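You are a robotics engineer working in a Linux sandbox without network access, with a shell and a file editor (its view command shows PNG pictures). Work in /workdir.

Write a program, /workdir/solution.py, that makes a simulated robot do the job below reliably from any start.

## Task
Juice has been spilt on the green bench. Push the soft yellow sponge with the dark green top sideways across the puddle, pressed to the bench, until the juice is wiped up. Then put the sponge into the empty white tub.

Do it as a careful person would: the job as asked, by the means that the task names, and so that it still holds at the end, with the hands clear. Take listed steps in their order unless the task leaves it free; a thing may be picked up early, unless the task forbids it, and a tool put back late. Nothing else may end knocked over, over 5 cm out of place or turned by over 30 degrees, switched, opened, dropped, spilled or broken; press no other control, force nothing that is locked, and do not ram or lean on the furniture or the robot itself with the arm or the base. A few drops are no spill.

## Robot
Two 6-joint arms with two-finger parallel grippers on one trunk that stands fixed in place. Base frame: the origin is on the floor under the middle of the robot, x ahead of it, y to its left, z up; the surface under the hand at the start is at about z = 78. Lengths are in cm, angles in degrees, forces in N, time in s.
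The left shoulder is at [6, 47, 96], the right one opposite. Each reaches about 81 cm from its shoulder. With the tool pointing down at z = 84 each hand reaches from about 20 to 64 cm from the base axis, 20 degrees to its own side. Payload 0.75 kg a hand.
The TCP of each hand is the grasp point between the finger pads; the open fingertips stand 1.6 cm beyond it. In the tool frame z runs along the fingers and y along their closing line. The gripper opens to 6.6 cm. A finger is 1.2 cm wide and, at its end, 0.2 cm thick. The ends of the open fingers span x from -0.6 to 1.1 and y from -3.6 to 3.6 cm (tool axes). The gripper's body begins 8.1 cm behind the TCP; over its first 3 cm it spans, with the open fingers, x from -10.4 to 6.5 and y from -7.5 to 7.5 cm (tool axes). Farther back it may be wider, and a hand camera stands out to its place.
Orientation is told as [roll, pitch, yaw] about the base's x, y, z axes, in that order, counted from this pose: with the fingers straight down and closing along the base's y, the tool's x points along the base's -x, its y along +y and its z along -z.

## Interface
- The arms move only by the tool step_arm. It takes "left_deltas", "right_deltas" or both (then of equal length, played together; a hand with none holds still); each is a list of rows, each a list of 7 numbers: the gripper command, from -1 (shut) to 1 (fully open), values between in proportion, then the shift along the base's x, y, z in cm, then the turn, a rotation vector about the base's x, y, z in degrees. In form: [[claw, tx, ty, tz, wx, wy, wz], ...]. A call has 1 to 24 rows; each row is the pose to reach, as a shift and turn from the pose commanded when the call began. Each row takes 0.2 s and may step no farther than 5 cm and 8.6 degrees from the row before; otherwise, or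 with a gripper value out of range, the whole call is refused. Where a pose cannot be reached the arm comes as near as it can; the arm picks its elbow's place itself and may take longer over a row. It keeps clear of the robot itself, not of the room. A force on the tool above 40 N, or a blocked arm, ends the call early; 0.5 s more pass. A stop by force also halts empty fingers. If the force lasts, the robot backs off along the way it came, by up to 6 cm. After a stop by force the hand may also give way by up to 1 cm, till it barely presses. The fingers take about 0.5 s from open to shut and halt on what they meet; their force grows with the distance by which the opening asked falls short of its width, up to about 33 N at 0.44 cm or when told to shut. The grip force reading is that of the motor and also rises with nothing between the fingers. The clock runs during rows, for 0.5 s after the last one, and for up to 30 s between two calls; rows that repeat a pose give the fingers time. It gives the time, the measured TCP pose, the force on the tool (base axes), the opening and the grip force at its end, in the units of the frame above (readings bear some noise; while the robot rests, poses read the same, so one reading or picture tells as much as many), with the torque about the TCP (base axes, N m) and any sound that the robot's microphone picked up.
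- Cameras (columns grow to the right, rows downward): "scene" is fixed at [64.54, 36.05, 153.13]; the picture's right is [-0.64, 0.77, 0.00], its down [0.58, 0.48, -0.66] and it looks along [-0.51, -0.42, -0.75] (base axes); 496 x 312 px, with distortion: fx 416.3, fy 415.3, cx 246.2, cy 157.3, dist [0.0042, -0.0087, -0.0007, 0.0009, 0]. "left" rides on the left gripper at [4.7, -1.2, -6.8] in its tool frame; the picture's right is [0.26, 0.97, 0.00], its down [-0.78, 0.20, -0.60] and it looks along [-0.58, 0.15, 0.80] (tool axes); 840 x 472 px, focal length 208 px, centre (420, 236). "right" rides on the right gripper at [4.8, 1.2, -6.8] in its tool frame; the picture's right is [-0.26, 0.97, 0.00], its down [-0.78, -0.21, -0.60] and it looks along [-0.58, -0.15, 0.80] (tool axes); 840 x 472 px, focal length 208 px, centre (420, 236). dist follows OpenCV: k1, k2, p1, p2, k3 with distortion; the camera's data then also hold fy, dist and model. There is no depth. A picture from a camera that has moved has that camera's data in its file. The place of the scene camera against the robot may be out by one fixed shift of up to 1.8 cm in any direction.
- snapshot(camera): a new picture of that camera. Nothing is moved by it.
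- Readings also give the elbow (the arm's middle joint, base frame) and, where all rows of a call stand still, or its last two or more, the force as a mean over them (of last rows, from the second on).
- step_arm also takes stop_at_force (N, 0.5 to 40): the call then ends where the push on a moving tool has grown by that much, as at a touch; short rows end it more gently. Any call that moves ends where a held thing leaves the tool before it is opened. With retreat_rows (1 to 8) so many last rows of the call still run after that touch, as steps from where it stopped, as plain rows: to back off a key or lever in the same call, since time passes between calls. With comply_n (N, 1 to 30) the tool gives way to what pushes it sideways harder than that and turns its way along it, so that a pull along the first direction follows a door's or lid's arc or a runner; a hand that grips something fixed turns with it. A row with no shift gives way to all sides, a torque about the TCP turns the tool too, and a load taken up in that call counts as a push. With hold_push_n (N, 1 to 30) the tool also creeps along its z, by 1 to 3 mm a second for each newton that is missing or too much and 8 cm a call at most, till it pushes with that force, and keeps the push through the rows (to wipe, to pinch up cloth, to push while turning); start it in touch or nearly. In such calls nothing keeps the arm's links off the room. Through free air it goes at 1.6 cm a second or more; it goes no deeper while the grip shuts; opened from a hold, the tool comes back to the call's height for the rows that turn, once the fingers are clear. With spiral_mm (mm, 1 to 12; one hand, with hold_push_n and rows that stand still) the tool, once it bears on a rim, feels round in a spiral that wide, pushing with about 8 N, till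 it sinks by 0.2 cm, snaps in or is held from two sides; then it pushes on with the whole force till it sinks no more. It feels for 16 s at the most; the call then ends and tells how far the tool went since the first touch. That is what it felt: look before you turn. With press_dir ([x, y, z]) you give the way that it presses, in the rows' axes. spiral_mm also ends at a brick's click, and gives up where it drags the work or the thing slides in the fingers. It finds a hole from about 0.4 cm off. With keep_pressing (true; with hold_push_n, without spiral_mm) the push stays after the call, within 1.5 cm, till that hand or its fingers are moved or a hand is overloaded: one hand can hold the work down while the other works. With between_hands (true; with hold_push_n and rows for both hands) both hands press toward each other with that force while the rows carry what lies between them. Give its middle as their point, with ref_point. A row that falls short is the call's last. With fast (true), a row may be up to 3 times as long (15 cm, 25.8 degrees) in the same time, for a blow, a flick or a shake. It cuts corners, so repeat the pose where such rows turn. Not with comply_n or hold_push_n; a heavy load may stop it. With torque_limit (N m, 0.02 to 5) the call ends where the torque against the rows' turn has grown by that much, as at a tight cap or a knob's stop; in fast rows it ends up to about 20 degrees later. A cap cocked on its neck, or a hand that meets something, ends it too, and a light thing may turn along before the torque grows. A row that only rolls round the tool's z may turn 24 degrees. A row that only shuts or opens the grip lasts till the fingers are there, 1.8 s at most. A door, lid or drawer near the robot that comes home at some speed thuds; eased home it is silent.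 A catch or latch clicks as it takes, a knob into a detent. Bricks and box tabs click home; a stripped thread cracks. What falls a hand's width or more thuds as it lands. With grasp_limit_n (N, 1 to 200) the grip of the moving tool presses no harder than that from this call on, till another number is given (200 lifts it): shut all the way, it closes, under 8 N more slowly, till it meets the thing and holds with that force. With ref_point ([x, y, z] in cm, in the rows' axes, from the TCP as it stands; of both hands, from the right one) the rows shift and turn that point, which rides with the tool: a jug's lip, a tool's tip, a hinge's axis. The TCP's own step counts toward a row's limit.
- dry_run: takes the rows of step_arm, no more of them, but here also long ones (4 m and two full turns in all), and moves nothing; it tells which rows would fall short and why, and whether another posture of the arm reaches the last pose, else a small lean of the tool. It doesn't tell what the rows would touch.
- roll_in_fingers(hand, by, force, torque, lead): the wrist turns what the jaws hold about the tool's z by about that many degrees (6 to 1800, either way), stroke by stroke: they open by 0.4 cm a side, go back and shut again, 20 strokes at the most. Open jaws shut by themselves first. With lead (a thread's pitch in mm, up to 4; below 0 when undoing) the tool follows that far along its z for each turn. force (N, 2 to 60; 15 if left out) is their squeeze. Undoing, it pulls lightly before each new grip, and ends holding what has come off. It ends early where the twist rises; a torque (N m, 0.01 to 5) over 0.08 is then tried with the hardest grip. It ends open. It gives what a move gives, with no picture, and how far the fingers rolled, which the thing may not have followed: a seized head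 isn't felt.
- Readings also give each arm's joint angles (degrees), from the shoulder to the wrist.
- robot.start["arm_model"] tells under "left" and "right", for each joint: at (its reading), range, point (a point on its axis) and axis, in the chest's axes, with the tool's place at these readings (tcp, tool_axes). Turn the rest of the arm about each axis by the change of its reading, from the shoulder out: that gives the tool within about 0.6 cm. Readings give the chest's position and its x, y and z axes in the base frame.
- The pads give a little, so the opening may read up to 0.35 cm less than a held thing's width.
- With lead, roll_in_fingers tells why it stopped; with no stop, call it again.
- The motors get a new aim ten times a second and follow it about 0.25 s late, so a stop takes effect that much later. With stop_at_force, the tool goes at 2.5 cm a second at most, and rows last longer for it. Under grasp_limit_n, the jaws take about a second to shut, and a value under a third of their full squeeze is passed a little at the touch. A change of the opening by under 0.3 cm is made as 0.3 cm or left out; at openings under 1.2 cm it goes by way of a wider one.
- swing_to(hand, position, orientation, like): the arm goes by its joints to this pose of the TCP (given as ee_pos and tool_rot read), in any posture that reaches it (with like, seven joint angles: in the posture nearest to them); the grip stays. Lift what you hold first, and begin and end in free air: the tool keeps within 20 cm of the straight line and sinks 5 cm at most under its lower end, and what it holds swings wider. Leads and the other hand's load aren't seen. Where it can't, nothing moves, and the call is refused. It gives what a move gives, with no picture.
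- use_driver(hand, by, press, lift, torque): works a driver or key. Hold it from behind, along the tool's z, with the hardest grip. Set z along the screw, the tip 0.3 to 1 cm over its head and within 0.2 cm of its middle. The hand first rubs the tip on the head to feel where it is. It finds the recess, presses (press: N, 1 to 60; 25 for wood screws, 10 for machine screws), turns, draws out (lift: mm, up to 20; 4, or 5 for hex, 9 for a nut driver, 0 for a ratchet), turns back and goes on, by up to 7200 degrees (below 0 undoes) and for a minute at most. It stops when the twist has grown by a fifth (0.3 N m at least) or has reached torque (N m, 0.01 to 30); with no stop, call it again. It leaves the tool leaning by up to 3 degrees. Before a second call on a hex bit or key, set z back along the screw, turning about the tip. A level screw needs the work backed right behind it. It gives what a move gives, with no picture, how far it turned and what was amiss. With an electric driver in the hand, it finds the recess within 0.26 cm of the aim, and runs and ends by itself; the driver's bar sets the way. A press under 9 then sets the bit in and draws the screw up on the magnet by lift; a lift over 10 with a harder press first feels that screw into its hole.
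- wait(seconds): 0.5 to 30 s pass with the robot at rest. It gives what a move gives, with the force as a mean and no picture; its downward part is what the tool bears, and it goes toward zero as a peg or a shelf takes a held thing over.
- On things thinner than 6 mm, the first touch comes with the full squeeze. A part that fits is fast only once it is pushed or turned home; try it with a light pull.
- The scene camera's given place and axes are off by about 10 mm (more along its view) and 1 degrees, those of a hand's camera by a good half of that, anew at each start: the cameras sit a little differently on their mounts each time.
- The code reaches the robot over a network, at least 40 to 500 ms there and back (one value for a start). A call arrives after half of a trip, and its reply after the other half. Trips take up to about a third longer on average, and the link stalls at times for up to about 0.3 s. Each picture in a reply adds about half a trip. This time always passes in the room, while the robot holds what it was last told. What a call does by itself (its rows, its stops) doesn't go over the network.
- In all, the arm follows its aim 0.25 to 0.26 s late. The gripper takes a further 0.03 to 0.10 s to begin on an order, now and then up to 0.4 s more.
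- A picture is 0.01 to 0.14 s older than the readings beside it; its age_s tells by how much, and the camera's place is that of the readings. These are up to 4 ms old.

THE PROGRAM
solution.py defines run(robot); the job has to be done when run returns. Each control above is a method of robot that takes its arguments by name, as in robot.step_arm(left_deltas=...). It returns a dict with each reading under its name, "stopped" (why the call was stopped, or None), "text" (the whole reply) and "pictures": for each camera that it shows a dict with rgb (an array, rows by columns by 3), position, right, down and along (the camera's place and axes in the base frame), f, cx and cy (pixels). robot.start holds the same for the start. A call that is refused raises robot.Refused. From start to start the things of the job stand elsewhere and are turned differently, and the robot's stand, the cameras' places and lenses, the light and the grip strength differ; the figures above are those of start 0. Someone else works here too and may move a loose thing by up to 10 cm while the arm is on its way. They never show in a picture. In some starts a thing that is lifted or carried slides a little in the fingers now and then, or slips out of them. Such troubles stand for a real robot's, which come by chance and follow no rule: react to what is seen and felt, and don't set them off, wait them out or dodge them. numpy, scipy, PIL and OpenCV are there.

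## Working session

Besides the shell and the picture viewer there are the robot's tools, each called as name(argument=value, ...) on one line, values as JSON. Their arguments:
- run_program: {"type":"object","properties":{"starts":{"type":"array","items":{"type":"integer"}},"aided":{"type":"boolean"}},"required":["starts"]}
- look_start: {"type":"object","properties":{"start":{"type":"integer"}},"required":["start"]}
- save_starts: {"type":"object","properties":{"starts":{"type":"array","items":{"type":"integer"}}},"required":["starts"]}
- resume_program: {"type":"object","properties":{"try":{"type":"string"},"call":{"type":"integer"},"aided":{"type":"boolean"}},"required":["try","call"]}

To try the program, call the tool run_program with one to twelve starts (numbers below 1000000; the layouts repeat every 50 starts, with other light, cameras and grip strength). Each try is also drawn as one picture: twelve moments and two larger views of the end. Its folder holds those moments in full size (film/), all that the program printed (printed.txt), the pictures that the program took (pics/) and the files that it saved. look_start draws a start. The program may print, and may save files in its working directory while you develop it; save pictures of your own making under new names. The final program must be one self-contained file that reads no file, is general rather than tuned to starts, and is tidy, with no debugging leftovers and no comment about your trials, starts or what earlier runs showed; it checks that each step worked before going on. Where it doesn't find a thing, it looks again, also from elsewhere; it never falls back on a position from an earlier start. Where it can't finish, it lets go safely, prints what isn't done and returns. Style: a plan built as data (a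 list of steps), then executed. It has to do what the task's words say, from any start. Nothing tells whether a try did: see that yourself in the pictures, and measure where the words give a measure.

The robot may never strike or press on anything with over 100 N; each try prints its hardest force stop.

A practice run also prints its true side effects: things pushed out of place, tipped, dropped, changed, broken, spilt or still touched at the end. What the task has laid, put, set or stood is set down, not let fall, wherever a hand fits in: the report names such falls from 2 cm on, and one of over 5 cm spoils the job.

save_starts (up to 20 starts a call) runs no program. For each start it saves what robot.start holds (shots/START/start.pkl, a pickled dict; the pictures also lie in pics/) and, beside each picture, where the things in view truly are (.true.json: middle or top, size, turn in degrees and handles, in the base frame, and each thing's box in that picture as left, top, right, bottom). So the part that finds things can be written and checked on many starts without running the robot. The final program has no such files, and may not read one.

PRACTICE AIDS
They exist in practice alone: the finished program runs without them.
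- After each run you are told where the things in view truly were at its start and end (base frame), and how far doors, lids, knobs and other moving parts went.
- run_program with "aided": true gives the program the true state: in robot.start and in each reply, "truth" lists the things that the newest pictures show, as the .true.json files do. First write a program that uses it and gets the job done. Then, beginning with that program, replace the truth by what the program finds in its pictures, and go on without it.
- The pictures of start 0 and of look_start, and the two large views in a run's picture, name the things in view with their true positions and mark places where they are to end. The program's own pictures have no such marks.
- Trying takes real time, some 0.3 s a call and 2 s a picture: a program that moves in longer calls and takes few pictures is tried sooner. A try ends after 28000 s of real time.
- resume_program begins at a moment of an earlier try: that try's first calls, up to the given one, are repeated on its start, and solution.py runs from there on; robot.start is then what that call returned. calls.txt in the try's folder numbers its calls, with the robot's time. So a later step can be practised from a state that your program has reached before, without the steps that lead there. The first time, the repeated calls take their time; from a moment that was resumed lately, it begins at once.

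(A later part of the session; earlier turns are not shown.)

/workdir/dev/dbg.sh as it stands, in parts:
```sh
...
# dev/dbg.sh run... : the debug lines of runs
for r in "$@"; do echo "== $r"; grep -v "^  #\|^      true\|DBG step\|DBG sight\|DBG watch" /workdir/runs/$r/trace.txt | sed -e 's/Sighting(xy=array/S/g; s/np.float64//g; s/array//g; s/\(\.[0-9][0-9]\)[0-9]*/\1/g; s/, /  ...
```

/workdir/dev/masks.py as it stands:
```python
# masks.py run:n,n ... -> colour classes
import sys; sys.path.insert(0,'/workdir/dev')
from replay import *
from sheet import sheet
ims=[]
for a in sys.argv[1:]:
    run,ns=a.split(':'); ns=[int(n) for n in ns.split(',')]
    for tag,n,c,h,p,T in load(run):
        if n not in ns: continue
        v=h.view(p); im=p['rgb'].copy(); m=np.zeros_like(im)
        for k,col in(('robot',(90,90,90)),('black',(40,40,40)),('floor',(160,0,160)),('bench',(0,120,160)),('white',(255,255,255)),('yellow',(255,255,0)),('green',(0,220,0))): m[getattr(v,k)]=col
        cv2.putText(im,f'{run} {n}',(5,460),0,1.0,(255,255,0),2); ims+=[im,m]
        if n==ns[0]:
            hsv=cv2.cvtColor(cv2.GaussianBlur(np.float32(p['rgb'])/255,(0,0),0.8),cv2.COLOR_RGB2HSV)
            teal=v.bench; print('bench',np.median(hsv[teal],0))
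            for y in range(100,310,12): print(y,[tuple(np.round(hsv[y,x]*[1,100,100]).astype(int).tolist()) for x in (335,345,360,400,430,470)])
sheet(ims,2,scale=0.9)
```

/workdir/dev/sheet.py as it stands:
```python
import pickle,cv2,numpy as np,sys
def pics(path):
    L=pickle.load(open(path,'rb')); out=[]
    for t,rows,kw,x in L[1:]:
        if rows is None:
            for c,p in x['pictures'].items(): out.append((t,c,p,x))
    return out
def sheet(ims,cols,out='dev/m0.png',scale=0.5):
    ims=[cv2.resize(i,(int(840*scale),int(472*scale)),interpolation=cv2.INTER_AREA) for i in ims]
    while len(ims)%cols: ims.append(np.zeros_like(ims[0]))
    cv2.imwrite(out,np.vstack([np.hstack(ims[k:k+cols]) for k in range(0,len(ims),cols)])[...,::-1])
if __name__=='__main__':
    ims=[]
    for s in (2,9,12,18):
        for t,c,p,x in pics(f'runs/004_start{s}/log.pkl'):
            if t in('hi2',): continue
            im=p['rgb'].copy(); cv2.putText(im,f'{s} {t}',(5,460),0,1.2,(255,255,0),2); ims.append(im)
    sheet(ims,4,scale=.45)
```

run_program(starts=[27,12,75,64], aided=true)

```text
start 27: the program ran to its end; ended at 508 s after 362 calls; force stops 0; side effects: none; picture: runs/021_start27/film.png
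truly, at the start (base frame, cm): sponge middle [34.8, -29.4, 79.6]; spare tub middle [39.2, 14.4, 80.7], turned -63.0 degrees; hinge lug middle [59.2, 14.3, 79.8], turned 56.0 degrees; hinge lug middle [59.4, 13.1, 78.6], turned 59.0 degrees; hinge lug middle [59.2, 16.0, 79.4], turned -39.0 degrees; hinge lug middle [59.8, 20.5, 79.2], turned 116.0 degrees; hinge lug middle [60.7, 17.9, 79.2], turned 125.0 degrees; hinge lug middle [60.8, 15.7, 79.2], turned 178.0 degrees; hinge lug middle [60.8, 21.1, 80.1], turned -62.0 degrees; hinge lug middle [59.7, 22.3, 78.6], turned -112.0 degrees; hinge lug middle [62.9, 13.1, 79.2], turned -18.0 degrees; hinge lug middle [63.1, 17.4, 80.3], turned -43.0 degrees; hinge lug middle [64.0, 12.7, 79.5], turned 93.0 degrees; hinge lug middle [63.4, 16.5, 79.4], turned 1.0 degrees; hinge lug middle [59.2, 25.0, 79.7], turned 165.0 degrees; hinge lug middle [61.8, 20.2, 78.5], turned -178.0 degrees
truly, at the end (base frame, cm): sponge middle [37.1, 2.4, 82.7]; spare tub middle [39.2, 14.4, 80.7], turned -63.0 degrees; rubber stamp middle [59.0, -25.0, 81.9], turned -90.0 degrees; ink pad middle [59.6, -39.0, 78.9], turned 90.0 degrees; ink pad lid middle [67.0, -39.0, 79.5], turned to 180.0 degrees (shut 0.0, open 180.0)
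truly, parts that move: ink pad lid turns from 0 (shut) to 180 (open) degrees: 180 at the start, 180 to 180 on the way, 180 at the end
FAULT mis-aim right 1
Could not take the sponge: the fingers did not get round the sponge.
FAULT mis-aim left 1
Could not take the sponge up: the fingers did not get round the sponge.
Could not find the sponge again: the sponge was not found.
Could not find the sponge again: the sponge was not found.
Could not find the sponge again: the sponge was not found.
Could not find the sponge again: the sponge was not found.
Could not find the sponge again: the sponge was not found.
Could not find the sponge again: the sponge was not found.
Could not find the sponge again: the sponge was not found.
Could not find the sponge again: the sponge was not found.
Could not find the sponge again: the sponge was not found.
Giving up. Not done: find the sponge again; take the sponge up; put the sponge into the tub; check that the sponge is in the tub; withdraw.

start 12: the program ran to its end; ended at 293 s after 316 calls; force stops 0; side effects: none; picture: runs/021_start12/film.png
truly, at the start (base frame, cm): sponge middle [36.8, -31.7, 79.6]; spare tub middle [44.6, 6.6, 80.7], turned 4.0 degrees; ink pad middle [59.6, -39.0, 78.9], turned 90.0 degrees; rubber stamp middle [59.0, -25.0, 81.9], turned -90.0 degrees; ink pad lid middle [67.0, -39.0, 79.5], turned to 180.0 degrees (shut 0.0, open 180.0); hinge lug middle [60.8, 21.1, 80.1], turned -62.0 degrees; hinge lug middle [64.0, 13.1, 79.8], turned 178.0 degrees; white paper scrap middle [64.5, 4.5, 78.1], its own corners [[68.5, 3.6, 78.0], [66.4, 8.1, 78.0], [60.5, 5.4, 78.0], [62.6, 0.9, 78.0]], 100% lying open; hinge lug middle [64.7, 14.7, 79.8], turned 20.0 degrees; hinge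 lug middle [63.9, 17.6, 78.6], turned 169.0 degrees; turquoise parts tub middle [64.7, 20.8, 81.7], turned 82.0 degrees; hinge lug middle [63.8, 19.7, 79.6], turned -165.0 degrees; hinge lug middle [67.2, 13.5, 78.5], turned 28.0 degrees; hinge lug middle [64.4, 20.1, 79.2], turned -164.0 degrees; hinge lug middle [68.1, 11.8, 78.6], turned 111.0 degrees; hinge lug middle [68.3, 13.0, 79.4], turned 173.0 degrees
truly, at the end (base frame, cm): sponge middle [31.0, -5.0, 79.6]; spare tub middle [44.6, 6.6, 80.7], turned 4.0 degrees; rubber stamp middle [59.0, -25.0, 81.9], turned -90.0 degrees; ink pad middle [59.6, -39.0, 78.9], turned 90.0 degrees; ink pad lid middle [67.0, -39.0, 79.5], turned to 180.0 degrees (shut 0.0, open 180.0); turquoise parts tub middle [64.7, 20.8, 81.7], turned 82.0 degrees
truly, parts that move: ink pad lid turns from 0 (shut) to 180 (open) degrees: 180 at the start, 180 to 180 on the way, 180 at the end
FAULT mis-aim right -1
Could not take the sponge: the fingers did not get round the sponge.
Could not take the sponge up: the sponge did not stay under the hand.
Could not take the sponge up: the sponge did not stay under the hand.
Could not take the sponge up: the sponge did not stay under the hand.
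Could not take the sponge up: the sponge did not stay under the hand.
Could not take the sponge up: the sponge did not stay under the hand.
Could not take the sponge up: the sponge did not stay under the hand.
Could not take the sponge up: the sponge did not stay under the hand.
Could not take the sponge up: the sponge did not stay under the hand.
Could not take the sponge up: the sponge did not stay under the hand.
Could not take the sponge up: the sponge did not stay under the hand.
Giving up. Not done: take the sponge up; put the sponge into the tub; check that the sponge is in the tub; withdraw.

start 75: the program ran to its end; ended at 387 s after 260 calls; force stops 0; side effects: none; picture: runs/021_start75/film.png
truly, at the start (base frame, cm): sponge middle [34.9, -26.4, 79.6]; spare tub middle [38.9, 14.2, 80.7], turned 75.0 degrees; rubber stamp middle [54.0, -25.0, 81.9], turned -90.0 degrees; hinge lug middle [55.8, 21.1, 80.1], turned -62.0 degrees; hinge lug middle [59.0, 12.7, 79.5], turned 93.0 degrees; hinge lug middle [58.1, 17.5, 80.3], turned -43.0 degrees; hinge lug middle [58.4, 16.6, 79.4], turned 1.0 degrees; hinge lug middle [59.0, 13.2, 79.8], turned 178.0 degrees; hinge lug middle [59.7, 14.8, 79.8], turned 20.0 degrees; hinge lug middle [56.8, 20.2, 78.5], turned -178.0 degrees; white paper scrap middle [59.5, 4.5, 78.1], its own corners [[63.5, 3.6, 78.0], [61.4, 8.2, 78.0], [55.5, 5.4, 78.0], [57.6, 0.9, 78.0]], 100% lying open; hinge lug middle [60.5, 12.3, 79.7], turned 99.0 degrees; hinge lug middle [56.0, 24.5, 80.0], turned 118.0 degrees; hinge lug middle [58.9, 17.6, 78.6], turned 169.0 degrees; ink pad middle [54.6, -39.0, 78.9], turned 90.0 degrees; hinge lug middle [56.5, 23.0, 78.6], turned 100.0 degrees
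truly, at the end (base frame, cm): sponge middle [38.3, -30.5, 82.7]; spare tub middle [38.9, 14.2, 80.7], turned 75.0 degrees; white paper scrap middle [59.5, 4.5, 78.1], its own corners [[63.5, 3.6, 78.0], [61.4, 8.2, 78.0], [55.5, 5.4, 78.0], [57.6, 0.9, 78.0]], 100% lying open; rubber stamp middle [54.0, -25.0, 81.9], turned -90.0 degrees; hinge lug middle [58.1, 17.5, 80.3], turned -43.0 degrees; hinge lug middle [58.9, 17.6, 78.6], turned 169.0 degrees; hinge lug middle [56.5, 23.0, 78.6], turned 100.0 degrees; white paper scrap middle [67.8, 7.8, 78.1], its own corners [[70.4, 5.9, 78.0], [68.5, 11.0, 78.0], [65.2, 9.8, 78.0], [67.0, 4.6, 78.0]], 100% lying open; hinge lug middle [59.0, 25.8, 79.8], turned -39.0 degrees; hinge lug middle [56.8, 20.2, 78.5], turned -178.0 degrees; hinge lug middle [58.8, 19.7, 79.6], turned -165.0 degrees; turquoise parts tub middle [59.7, 20.8, 81.7], turned 82.0 degrees; hinge lug middle [63.8, 17.2, 79.4], turned -37.0 degrees; hinge lug middle [60.0, 24.4, 79.4], turned -65.0 degrees; hinge lug middle [60.1, 26.3, 79.2], turned -72.0 degrees; hinge lug middle [60.5, 29.2, 79.8], turned -125.0 degrees
truly, parts that move: ink pad lid turns from 0 (shut) to 180 (open) degrees: 180 at the start, 180 to 180 on the way, 180 at the end
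FAULT mis-aim right -1
Could not take the sponge: the fingers did not get round the sponge.
Could not find the sponge: the sponge was not found.
Could not find the sponge: the sponge was not found.
Could not find the sponge: the sponge was not found.
Could not find the sponge: the sponge was not found.
Could not find the sponge: the sponge was not found.
Could not find the sponge: the sponge was not found.
Could not find the sponge: the sponge was not found.
Could not find the sponge: the sponge was not found.
Could not find the sponge: the sponge was not found.
Could not find the sponge: the sponge was not found.
Giving up. Not done: find the sponge; take the sponge; wipe the juice up; see which hand is to take over; set the sponge down; check that the bench is dry; choose the hand for the tub; clear the other hand; look into the tub; find the sponge again; take the sponge up; put the sponge into the tub; check that the sponge is in the tub; withdraw.

start 64: the program ran to its end; ended at 307 s after 247 calls; force stops 0; side effects: sponge is still touched; picture: runs/021_start64/film.png
truly, at the start (base frame, cm): sponge middle [30.9, -17.7, 79.6]; spare tub middle [36.2, 9.1, 80.7], turned 92.0 degrees; rubber stamp middle [54.0, -25.0, 81.9], turned -90.0 degrees; ink pad middle [54.6, -39.0, 78.9], turned 90.0 degrees; ink pad lid middle [62.0, -39.0, 79.5], turned to 180.0 degrees (shut 0.0, open 180.0); hinge lug middle [55.8, 21.1, 80.1], turned -62.0 degrees; white paper scrap middle [59.5, 4.5, 78.1], its own corners [[63.5, 3.6, 78.0], [61.4, 8.2, 78.0], [55.5, 5.4, 78.0], [57.6, 0.9, 78.0]], 100% lying open; hinge lug middle [58.1, 17.5, 80.3], turned -43.0 degrees; hinge lug middle [58.4, 16.6, 79.4], turned 1.0 degrees; hinge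 lug middle [59.0, 13.2, 79.8], turned 178.0 degrees; hinge lug middle [59.7, 14.8, 79.8], turned 20.0 degrees; hinge lug middle [56.0, 24.5, 80.0], turned 118.0 degrees; hinge lug middle [58.9, 17.6, 78.6], turned 169.0 degrees; hinge lug middle [56.5, 23.0, 78.6], turned 100.0 degrees; turquoise parts tub middle [59.7, 20.8, 81.7], turned 82.0 degrees; hinge lug middle [58.8, 19.7, 79.6], turned -165.0 degrees
truly, at the end (base frame, cm): sponge middle [20.4, -22.0, 82.4]; spare tub middle [36.2, 9.1, 80.7], turned 92.0 degrees; white paper scrap middle [59.5, 4.5, 78.1], its own corners [[63.5, 3.6, 78.0], [61.4, 8.2, 78.0], [55.5, 5.4, 78.0], [57.6, 0.9, 78.0]], 100% lying open; hinge lug middle [59.7, 14.8, 79.8], turned 20.0 degrees; rubber stamp middle [54.0, -25.0, 81.9], turned -90.0 degrees; hinge lug middle [58.4, 16.6, 79.4], turned 1.0 degrees; hinge lug middle [58.1, 17.5, 80.3], turned -43.0 degrees; hinge lug middle [54.8, 20.5, 79.2], turned 116.0 degrees; hinge lug middle [58.9, 17.6, 78.6], turned 169.0 degrees; hinge lug middle [55.6, 26.7, 79.9], turned -76.0 degrees; hinge lug middle [55.8, 21.1, 80.1], turned -62.0 degrees; white paper scrap middle [67.8, 7.8, 78.1], its own corners [[70.4, 5.9, 78.0], [68.5, 11.0, 78.0], [65.2, 9.8, 78.0], [67.0, 4.6, 78.0]], 100% lying open; hinge lug middle [56.0, 24.5, 80.0], turned 118.0 degrees; hinge lug middle [63.1, 15.2, 79.4], turned 167.0 degrees; hinge lug middle [56.8, 20.2, 78.5], turned -178.0 degrees; hinge lug middle [58.8, 19.7, 79.6], turned -165.0 degrees
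truly, parts that move: ink pad lid turns from 0 (shut) to 180 (open) degrees: 180 at the start, 180 to 180 on the way, 180 at the end
FAULT mis-aim right 1
Could not take the sponge: the fingers did not get round the sponge.
Could not find the sponge: the sponge was not found.
Could not find the sponge: the sponge was not found.
Could not find the sponge: the sponge was not found.
Could not find the sponge: the sponge was not found.
Could not find the sponge: the sponge was not found.
Could not find the sponge: the sponge was not found.
Could not find the sponge: the sponge was not found.
Could not find the sponge: the sponge was not found.
Could not find the sponge: the sponge was not found.
Could not find the sponge: the sponge was not found.
Giving up. Not done: find the sponge; take the sponge; wipe the juice up; see which hand is to take over; set the sponge down; check that the bench is dry; choose the hand for the tub; clear the other hand; look into the tub; find the sponge again; take the sponge up; put the sponge into the tub; check that the sponge is in the tub; withdraw.
```

```bash
cd /workdir; f(){ grep -v 'true tub' $1 | sed 's/shape=Shape([^)]*), //; s/np.float64//g' | awk '/true sponge/{printf "   S %s %s %s top %s\n",$3,$4,$5,$7; next}{printf "\n%s",substr($0,1,170)}' | grep -v '^$'; }; for s in 75 64; do echo == $s; f runs/021_start$s/trace.txt | awk '/FAULT/{p=1} p{print; n++} n>32{exit}'; done; echo == 12; f runs/021_start12/trace.txt | awk '/DBG relay/{p=1} p{print; n++} n>62{exit}'
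```

```text
== 75
FAULT mis-aim right -1
  #20 t29.3 r n3 d[1.18 0.03 0.73] -> [35.13, -26.6, 84.77] rot [-21.1, 0.0, 115.2] F [12.1, 7.8, -6.0] w 6.61 g 0.1      S [34.9, -26.4, 79.6] top 81.2
  #21 t30.9 r n4 d[ 0.47  0.17 -1.9 ] -> [35.21, -26.53, 83.67] rot [-20.5, -0.3, 115.7] F [-12.1, -6.2, 5.3] w 6.61 g 0.0      S [34.9, -26.4, 79.6] top 81.2
  #22 t32.3 r n3 d[ 0.34 -0.01 -0.97] -> [35.65, -26.4, 82.88] rot [-17.5, -0.1, 114.8] F [-13.2, -7.4, 5.9] w 6.61 g 0.0      S [34.9, -26.4, 79.6] top 81.2
  #23 t33.6 r n2 d[ 0.64  0.31 -0.21] -> [36.25, -26.1, 82.54] rot [-15.6, -0.2, 115.5] F [-14.8, -8.1, 6.6] w 6.61 g 0.0      S [35.0, -26.3, 79.6] top 81.3
  #24 t35.0 r n3 d[ 0.44  0.22 -0.07] -> [36.66, -25.86, 82.47] rot [-11.4, 0.1, 115.3] F [-14.9, -9.6, 6.4] w 6.61 g 0.0      S [35.2, -26.2, 79.6] top 81.4
  #25 t37.2 r n7 d[ 0.86  0.38 -0.55] -> [37.49, -25.55, 81.94] rot [-1.6, -0.2, 115.3] F [-15.5, -9.2, 6.8] w 6.61 g 0.0      S [35.6, -26.1, 79.6] top 81.4
  #26 snap right   S [35.6, -26.1, 79.6] top 81.4
DBG entry (array([0.93, 1.68]), 0.6944444444444444, (0.23684969000862635), (0.7991567494168947))
  #27 t40.7 r n10 d[-1.91 -0.78  1.53] -> [35.98, -26.25, 82.79] rot [-18.0, 0.1, 115.3] F [10.6, 7.4, -2.6] w 6.58 g 0.0      S [35.4, -26.2, 79.7] top 81.6
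Could not take the sponge: the fingers did not get round the sponge.
  #28 t42.2 r n3 d[0. 0. 0.] -> [35.94, -26.27, 82.79] rot [-18.0, 0.1, 115.4] F [10.6, 7.5, -1.5] w 6.58 g 0.1      S [35.4, -26.2, 79.7] top 81.7
  #29 t43.4 r n2 d[ 0.41 -0.84 -0.01] -> [36.25, -26.89, 82.82] rot [-18.1, -0.3, 114.9] F [9.1, 9.6, -1.7] w 6.61 g 0.2      S [35.4, -26.4, 79.9] top 82.3
  #30 t44.9 r n3 d[ 0.52 -1.12 -0.03] -> [36.7, -27.98, 82.78] rot [-17.9, 0.2, 115.4] F [10.1, 11.1, -1.8] w 6.61 g 0.1      S [35.5, -27.3, 80.4] top 83.8
  #31 t46.4 r n3 d[ 0.78 -1.52  0.01] -> [37.47, -29.61, 82.68] rot [-17.8, 0.1, 115.4] F [8.5, 7.6, -1.1] w 6.61 g 0.0      S [35.9, -28.9, 81.4] top 86.3
  #32 t48.0 r n4 d[ 0.83 -1.63  0.11] -> [38.31, -31.28, 82.71] rot [-17.9, 0.7, 115.6] F [8.2, 5.0, -3.1] w 6.61 g 0.0      S [36.3, -30.2, 82.3] top 87.7
  #33 snap right   S [36.3, -30.2, 82.3] top 87.7
DBG between 6.25
  #34 t49.8 r n2 d[-0.36  0.87  0.15] -> [38.09, -30.71, 82.84] rot [-18.2, 0.8, 116.0] F [9.8, 3.3, -5.7] w 6.61 g 0.0      S [36.2, -29.4, 82.3] top 87.5
  #35 t51.2 r n3 d[-0.38  1.31  0.23] -> [37.41, -29.53, 82.94] rot [-17.7, 0.8, 115.4] F [-3.3, -3.3, -7.3] w 6.61 g 0.0      S [35.7, -27.6, 81.2] top 85.2
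  #36 t52.8 r n3 d[-0.57  1.57  0.18] -> [36.96, -27.85, 83.21] rot [-18.4, 0.3, 115.5] F [-2.6, -2.7, -3.5] w 6.58 g 0.0      S [35.9, -26.3, 79.7] top 81.5
  #37 t54.4 r n4 d[-1.07  1.57 -0.11] -> [35.94, -26.44, 83.32] rot [-18.0, 0.4, 115.3] F [-1.7, -4.7, -4.5] w 6.58 g 0.1      S [35.2, -25.1, 79.9] top 82.2
  #38 t55.7 r n2 d[ 0.16 -0.97 -0.13] -> [36.22, -26.91, 83.28] rot [-17.9, 0.0, 115.0] F [8.2, 7.0, -1.1] w 6.58 g 0.1      S [35.2, -25.2, 80.0] top 82.1
  #39 t57.1 r n3 d[ 0.48 -1.24  0.05] -> [36.64, -28.15, 83.14] rot [-17.6, 0.1, 115.2] F [10.9, 8.3, -5.1] w 6.61 g 0.1      S [35.0, -26.1, 81.0] top 84.6
  #40 t58.6 r n3 d[ 0.84 -1.4   0.18] -> [37.47, -29.59, 83.22] rot [-18.1, 0.3, 115.7] F [11.7, 7.7, -4.1] w 6.61 g 0.0      S [35.8, -28.0, 82.4] top 87.5
  #41 t60.2 r n4 d[ 0.84 -1.65  0.1 ] -> [38.16, -31.33, 83.17] rot [-17.7, 0.2, 115.5] F [4.7, 2.8, -9.2] w 6.61 g 0.1      S [36.7, -30.0, 83.2] top 88.4
  #42 snap right   S [36.7, -30.0, 83.2] top 88.4
DBG between 5.5
  #43 t62.0 r n2 d[-0.51  0.79 -0.73] -> [37.91, -30.64, 83.21] rot [-18.0, 0.7, 115.4] F [4.8, 0.2, 1.4] w 6.61 g 0.0      S [37.1, -29.4, 82.9] top 88.1
  #44 t63.4 r n3 d[-0.46  1.11 -0.54] -> [37.38, -29.65, 82.86] rot [-17.7, 0.2, 115.6] F [-9.1, -5.3, 6.5] w 6.61 g 0.1      S [36.1, -28.0, 82.5] top 87.7
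  #45 t64.9 r n3 d[-0.44  1.76 -0.04] -> [36.91, -27.87, 82.94] rot [-18.3, -0.1, 115.4] F [-8.8, -7.2, 6.1] w 6.61 g 0.1      S [36.1, -25.7, 80.7] top 83.9
  #46 t66.5 r n4 d[-0.94  1.64 -0.52] -> [36.07, -26.37, 82.37] rot [-18.3, 0.5, 115.5] F [-10.0, -11.8, 5.6] w 6.61 g 0.1      S [35.9, -25.1, 80.4] top 83.3
  #47 t67.7 r n2 d[ 0.18 -0.99  0.29] -> [36.31, -26.87, 82.29] rot [-17.9, 0.0, 115.2] F [7.2, 5.6, -0.2] w 6.61 g 0.1      S [35.8, -25.3, 80.5] top 83.7
== 64
FAULT mis-aim right 1
  #23 t30.0 r n3 d[-0.91 -0.67  0.15] -> [30.43, -18.3, 84.96] rot [18.8, 2.4, 41.1] F [9.0, 8.8, -6.0] w 6.61 g 0.0      S [30.9, -17.7, 79.6] top 81.2
  #24 t31.8 r n5 d[-0.12 -0.18 -2.69] -> [30.52, -18.54, 83.46] rot [17.2, 1.9, 40.9] F [3.5, 1.9, 5.5] w 6.61 g 0.1      S [30.9, -17.7, 79.6] top 81.2
  #25 t33.2 r n3 d[ 0.04  0.82 -0.56] -> [30.33, -18.1, 82.74] rot [14.7, 2.1, 41.0] F [-5.4, -8.5, 5.7] w 6.61 g 0.0      S [30.9, -17.6, 79.6] top 81.2
  #26 t34.6 r n3 d[-0.56  0.6  -0.19] -> [29.9, -17.66, 82.5] rot [12.9, 2.6, 40.9] F [-5.2, -11.3, 6.5] w 6.61 g 0.1      S [30.7, -17.4, 79.6] top 81.2
  #27 t36.0 r n3 d[-0.42  0.53 -0.06] -> [29.51, -17.16, 82.31] rot [9.0, 2.2, 41.1] F [-3.1, -9.2, 4.6] w 6.61 g 0.0      S [30.4, -17.0, 79.6] top 81.3
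  #28 t38.2 r n7 d[-0.83  0.52 -0.61] -> [28.84, -16.54, 81.89] rot [-0.8, 2.3, 41.2] F [-4.9, -13.5, 2.5] w 6.61 g 0.1      S [30.0, -16.5, 79.6] top 81.3
  #29 snap right   S [30.0, -16.5, 79.6] top 81.3
DBG entry (array([ 0.92, -1.25]), 0.8333333333333334, (0.06428061225955936), (-1.6427021337625973))
  #30 t41.3 r n9 d[ 1.19 -1.69  1.38] -> [29.7, -17.88, 82.48] rot [15.2, 2.8, 41.0] F [7.9, 8.5, -2.8] w 6.61 g 0.0      S [30.2, -16.9, 80.0] top 82.3
Could not take the sponge: the fingers did not get round the sponge.
  #31 t42.7 r n3 d[0. 0. 0.] -> [29.73, -17.92, 82.49] rot [15.2, 2.8, 40.9] F [7.6, 8.0, -2.9] w 6.61 g 0.1      S [30.2, -16.9, 80.0] top 82.4
  #32 t43.8 r n2 d[-0.45 -0.4   0.05] -> [29.26, -18.41, 82.56] rot [15.5, 2.8, 41.0] F [11.6, 9.3, -2.7] w 6.61 g 0.1      S [30.1, -17.2, 80.3] top 83.1
  #33 t45.3 r n3 d[-1.08 -0.7  -0.08] -> [28.39, -19.11, 82.48] rot [15.1, 2.3, 40.9] F [12.4, 8.8, -2.0] w 6.61 g 0.1      S [29.5, -17.9, 80.7] top 84.3
  #34 t46.9 r n3 d[-1.37 -1.15 -0.01] -> [26.91, -20.26, 82.42] rot [15.1, 3.1, 40.8] F [10.9, 8.6, -3.9] w 6.61 g 0.0      S [28.4, -18.8, 81.4] top 85.7
  #35 t48.4 r n4 d[-1.34 -1.27  0.05] -> [25.53, -21.52, 82.67] rot [15.1, 2.9, 41.1] F [10.9, 8.4, -2.9] w 6.61 g 0.0      S [26.8, -20.6, 82.5] top 88.0
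  #36 snap right   S [26.8, -20.6, 82.5] top 88.0
DBG between 6.0
  #37 t50.1 r n2 d[ 0.72  0.52 -0.54] -> [26.09, -20.96, 82.71] rot [15.0, 2.7, 41.2] F [-8.8, -8.3, 1.9] w 6.61 g 0.1      S [27.6, -19.8, 82.3] top 87.4
  #38 t51.3 r n2 d[0.99 0.62 0.05] -> [26.93, -20.4, 82.7] rot [14.9, 3.0, 40.9] F [-9.1, -7.1, 0.9] w 6.61 g 0.1      S [28.5, -18.9, 81.6] top 85.8
  #39 t52.9 r n4 d[1.35 1.19 0.16] -> [28.2, -19.22, 82.76] rot [15.2, 3.3, 40.9] F [-11.5, -8.2, 2.5] w 6.61 g 0.0      S [29.3, -17.6, 80.8] top 83.8
  #40 t54.4 r n4 d[1.54 1.28 0.21] -> [29.8, -17.88, 82.98] rot [15.2, 2.7, 41.0] F [-11.9, -8.5, 1.0] w 6.61 g 0.1      S [31.0, -16.3, 80.9] top 83.9
  #41 t55.6 r n2 d[-0.71 -0.51  0.7 ] -> [29.33, -18.35, 82.9] rot [15.2, 2.6, 40.8] F [10.9, 10.0, -4.9] w 6.61 g 0.1      S [30.7, -16.7, 81.1] top 84.5
  #42 t57.0 r n3 d[-1.09 -0.73  0.08] -> [28.39, -19.19, 83.03] rot [15.3, 2.7, 40.5] F [12.6, 8.3, -4.1] w 6.61 g 0.0      S [29.9, -17.7, 81.9] top 86.3
  #43 t58.5 r n3 d[-1.39 -1.01 -0.06] -> [26.94, -20.1, 83.11] rot [15.2, 2.5, 41.1] F [10.2, 7.3, -5.8] w 6.61 g 0.1      S [28.3, -19.0, 82.7] top 88.2
  #44 t60.0 r n4 d[-1.33 -1.45 -0.14] -> [25.46, -21.55, 83.02] rot [15.1, 2.9, 41.5] F [10.1, 8.4, -4.0] w 6.61 g 0.0      S [26.4, -20.5, 83.3] top 88.6
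  #45 snap right   S [26.4, -20.5, 83.3] top 88.6
DBG between 5.6223145
  #46 t61.7 r n2 d[ 0.73  0.59 -0.72] -> [26.06, -20.99, 82.97] rot [15.2, 2.9, 41.4] F [-8.8, -8.6, 1.7] w 6.61 g 0.1      S [27.0, -19.8, 83.2] top 88.6
  #47 t62.9 r n2 d[ 0.92  0.62 -0.3 ] -> [26.94, -20.34, 82.63] rot [15.2, 2.8, 41.2] F [-9.9, -8.2, 1.8] w 6.61 g 0.1      S [28.2, -18.6, 82.7] top 88.0
  #48 t64.2 r n3 d[ 1.31  1.11 -0.24] -> [28.34, -19.19, 82.39] rot [15.2, 2.8, 41.2] F [-10.5, -7.5, 1.4] w 6.61 g 0.1      S [29.8, -16.8, 81.3] top 85.0
  #49 t65.9 r n4 d[ 1.39  1.25 -0.32] -> [29.59, -18.02, 81.99] rot [15.2, 3.0, 40.7] F [-11.0, -9.1, 2.6] w 6.61 g 0.1      S [30.8, -16.1, 80.9] top 83.8
  #50 t67.1 r n2 d[-0.66 -0.49  0.71] -> [29.16, -18.55, 81.72] rot [15.0, 3.1, 40.6] F [11.9, 10.1, -4.3] w 6.61 g 0.1      S [30.6, -16.5, 80.8] top 83.8
== 12
DBG relay ((-1.3283221193987105), array([31.5 , -5.9 , 80.77, 90.  ,  0.46,  0.  ]), array([ 31.5,  -5. ,  85. , -90. ,  12. ,   0. ]))
  #86 t110.8 r n11 d[-16.41   1.89  -0.84] -> [31.76, -5.64, 85.31] rot [4.4, -1.8, 89.6] F [-7.0, -10.9, 1.1] w 3.90 g 7.2      S [31.6, -4.4, 83.7] top 85.4
  #87 t111.6 r n1 d[-0.43 -0.54 -1.89] -> [31.5, -5.98, 83.73] rot [3.5, -0.4, 90.3] F [1.9, 1.5, 4.7] w 3.90 g 7.1      S [31.4, -4.7, 82.1] top 83.9
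  #88 t113.0 r n4 d[-0.05  0.05 -2.78] -> [31.4, -5.88, 81.11] rot [3.3, -0.3, 89.8] F [0.6, 1.1, 6.2] w 3.90 g 7.0      S [31.2, -4.7, 79.7] top 81.3
  #89 t114.5 r n3 d[0. 0. 0.] -> [31.28, -6.07, 80.72] rot [3.3, -0.3, 89.7] F [2.7, 4.4, 4.2] w 6.59 g 0.4      S [31.1, -4.7, 79.6] top 81.2
  #90 t115.5 r n2 d[ 0.42 -0.59  1.34] -> [31.36, -6.91, 80.3] rot [3.8, 0.1, 89.8] F [9.7, 16.0, -7.1] w 6.59 g 0.1      S [31.1, -4.8, 79.6] top 81.2
  #91 t116.5 r n2 d[-0.08 -1.11  0.41] -> [31.32, -8.0, 80.81] rot [3.4, -0.3, 89.7] F [10.3, 16.1, -6.3] w 6.59 g 0.0      S [31.1, -4.9, 79.6] top 81.2
  #92 t117.8 r n3 d[-0.09 -1.64 -0.1 ] -> [31.18, -9.61, 80.85] rot [3.3, -0.3, 89.8] F [9.7, 14.7, -5.3] w 6.59 g 0.1      S [31.0, -5.0, 79.6] top 81.2
  #93 t119.2 r n4 d[ 0.01 -1.93 -0.14] -> [31.27, -11.53, 80.81] rot [3.2, -0.7, 89.5] F [9.4, 13.5, -6.2] w 6.59 g 0.1      S [31.0, -5.0, 79.6] top 81.2
  #94 snap right   S [31.0, -5.0, 79.6] top 81.2
DBG between 0.0
  #95 t121.6 r n7 d[0.23 0.19 5.65] -> [31.31, -11.47, 86.09] rot [3.3, -0.9, 89.7] F [1.2, 0.2, -9.4] w 6.59 g 0.0      S [31.0, -5.0, 79.6] top 81.2
DBG step check that the bench is dry
  #96 t124.3 r n10 d[17.14  1.55 10.62] -> [48.88, -9.4, 98.34] rot [1.6, -9.9, 40.6] F [-16.7, -14.6, -5.6] w 6.59 g 0.2      S [31.0, -5.0, 79.6] top 81.2
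  #97 snap right   S [31.0, -5.0, 79.6] top 81.2
DBG left []
DBG step choose the hand for the tub
  #98 snap left   S [31.0, -5.0, 79.6] top 81.2
DBG watch left Sighting(xy=array([46.26,  6.07]), yaw=(5.811275787909613), coverage=0.8611111111111112, tilt=array([3.58, 0.59]), rise=(0.6329610693075207))
DBG step clear the other hand
  #99 t127.3 r n8 d[ -7.43 -21.6    4.62] -> [42.0, -30.65, 102.17] rot [1.5, 2.9, 0.1] F [14.9, 7.1, 2.3] w 6.59 g 0.0      S [31.0, -5.0, 79.6] top 81.2
DBG step look into the tub
  #100 t130.0 l n9 d[  2.53 -24.7   -5.52] -> [44.06, 6.73, 96.64] rot [-3.4, -5.9, -46.7] F [-17.0, 17.4, -5.3] w 6.59 g 0.1      S [31.0, -5.0, 79.6] top 81.2
  #101 snap left   S [31.0, -5.0, 79.6] top 81.2
DBG sight white tub Sighting(xy=array([44.82,  6.06]), yaw=(6.2592215568489955), coverage=0.9722222222222222, tilt=array([3.11, 0.68]), rise=(0.30761293601786915))
  #102 snap left   S [31.0, -5.0, 79.6] top 81.2
DBG in tub 0.0 0.0
DBG step find the sponge again
  #103 t132.5 l n6 d[-13.28 -10.03   1.04] -> [31.0, -3.28, 97.59] rot [-2.9, -8.8, -63.4] F [-12.1, 22.6, -6.3] w 6.59 g 0.1      S [31.0, -5.0, 79.6] top 81.2
  #104 snap left   S [31.0, -5.0, 79.6] top 81.2
DBG sight sponge Sighting(xy=array([31.24, -5.66]), yaw=(94.33008770894622), coverage=0.6944444444444444, tilt=array([3.52, 0.27]), rise=(-0.012902448161844994))
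DBG step take the sponge up
  #105 t134.7 l n6 d[  0.25  -2.01 -13.39] -> [31.18, -5.34, 84.99] rot [-3.5, -13.9, -84.7] F [1.1, -4.5, 5.0] w 6.59 g 0.1      S [31.0, -5.0, 79.6] top 81.2
  #106 snap left   S [31.0, -5.0, 79.6] top 81.2
DBG sight sponge Sighting(xy=array([31.08, -5.5 ]), yaw=(95.16304504754352), coverage=0.6944444444444444, tilt=array([3.37, 0.2 ]), rise=(-0.17250274743110708))
  #107 t136.1 l n1 d[-0.22 -0.19 -0.33] -> [31.1, -5.42, 84.32] rot [-2.5, -13.4, -84.4] F [3.1, -3.8, 4.2] w 6.59 g 0.0      S [31.0, -5.0, 79.6] top 81.2
  #108 snap left   S [31.0, -5.0, 79.6] top 81.2
DBG sight sponge Sighting(xy=array([31.05, -5.48]), yaw=(95.18870061722536), coverage=0.6944444444444444, tilt=array([3.29, 0.04]), rise=(-0.13718273870565875))
  #109 t137.3 l n1 d[-0.06 -0.37  2.08] -> [30.84, -5.47, 84.43] rot [-3.3, -13.4, -83.8] F [-3.6, 7.4, -5.6] w 6.59 g 0.1      S [31.0, -5.0, 79.6] top 81.2
  #110 snap left   S [31.0, -5.0, 79.6] top 81.2
DBG sight sponge Sighting(xy=array([31.03, -5.5 ]), yaw=(95.24844003191336), coverage=0.6944444444444444, tilt=array([3.3 , 0.05]), rise=(-0.2216844540818852))
  #111 t138.6 l n1 d[0.44 0.01 0.26] -> [31.02, -5.49, 84.46] rot [-2.6, -13.5, -84.4] F [4.4, -8.6, -3.8] w 6.59 g 0.1      S [31.0, -5.0, 79.6] top 81.2
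  #112 snap left   S [31.0, -5.0, 79.6] top 81.2
DBG sight sponge Sighting(xy=array([31.04, -5.49]), yaw=(95.22197056843709), coverage=0.6944444444444444, tilt=array([3.24, 0.15]), rise=(-0.23619013912042247))
  #113 t139.8 l n1 d[-0.06  0.01  0.23] -> [31.03, -5.47, 84.51] rot [-2.6, -13.5, -84.4] F [-3.0, 4.0, -7.2] w 6.59 g 0.1      S [31.0, -5.0, 79.6] top 81.2
  #114 snap left   S [31.0, -5.0, 79.6] top 81.2
DBG sight sponge Sighting(xy=array([31.03, -5.49]), yaw=(95.17531111332491), coverage=0.6944444444444444, tilt=array([3.33, 0.03]), rise=(-0.22057309228574104))
  #115 t141.0 l n1 d[-0.02 -0.01  0.18] -> [30.98, -5.54, 84.59] rot [-3.0, -13.6, -84.1] F [2.7, -6.0, -6.0] w 6.59 g 0.1      S [31.0, -5.0, 79.6] top 81.2
  #116 snap left   S [31.0, -5.0, 79.6] top 81.2
DBG sight sponge Sighting(xy=array([31.03, -5.5 ]), yaw=(95.26319616510814), coverage=0.6944444444444444, tilt=array([3.25, 0.03]), rise=(-0.23354539894279447))
  #117 t142.3 l n1 d[0.15 0.09 0.03] -> [31.08, -5.49, 84.49] rot [-2.7, -13.8, -84.1] F [13.4, -24.7, -4.2] w 6.59 g 0.1      S [31.0, -5.0, 79.6] top 81.2
  #118 snap left   S [31.0, -5.0, 79.6] top 81.2
DBG sight sponge Sighting(xy=array([31.03, -5.48]), yaw=(95.19256392178984), coverage=0.6944444444444444, tilt=array([3.36, 0.16]), rise=(-0.21490166817448642))
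Could not take the sponge up: the sponge did not stay under the hand.
DBG step choose the hand for the tub
  #119 snap left   S [31.0, -5.0, 79.6] top 81.2
DBG watch left None
  #120 snap right   S [31.0, -5.0, 79.6] top 81.2
DBG watch right Sighting(xy=array([49.03,  7.27]), yaw=(-2.1991254493266243), coverage=0.3333333333333333, tilt=array([-2.73, -1.87]), rise=(-0.06612925475369422))
DBG step clear the other hand
  #121 t144.3 r n1 d[ 0.51 -0.01 -0.93] -> [42.09, -30.86, 102.2] rot [2.0, 2.2, -0.1] F [7.3, 3.5, 4.8] w 6.59 g 0.0      S [31.0, -5.0, 79.6] top 81.2
DBG step look into the tub
  #122 t146.8 l n9 d[13.17 12.42 12.04] -> [44.5, 6.34, 98.86] rot [-1.9, -7.7, -46.4] F [-19.4, 19.3, -8.4] w 6.59 g 0.1      S [31.0, -5.0, 79.6] top 81.2
```

```bash
cd /workdir; python3 dev/masks.py 021_start12:104,106 | head -3
```

```text
bench [166.24   0.63   0.44]
100 [(102, 38, 29), (99, 36, 29), (97, 27, 42), (125, 41, 45), (125, 39, 41), (163, 45, 40)]
112 [(103, 36, 31), (101, 34, 36), (99, 29, 43), (123, 39, 42), (125, 42, 41), (163, 44, 40)]
```

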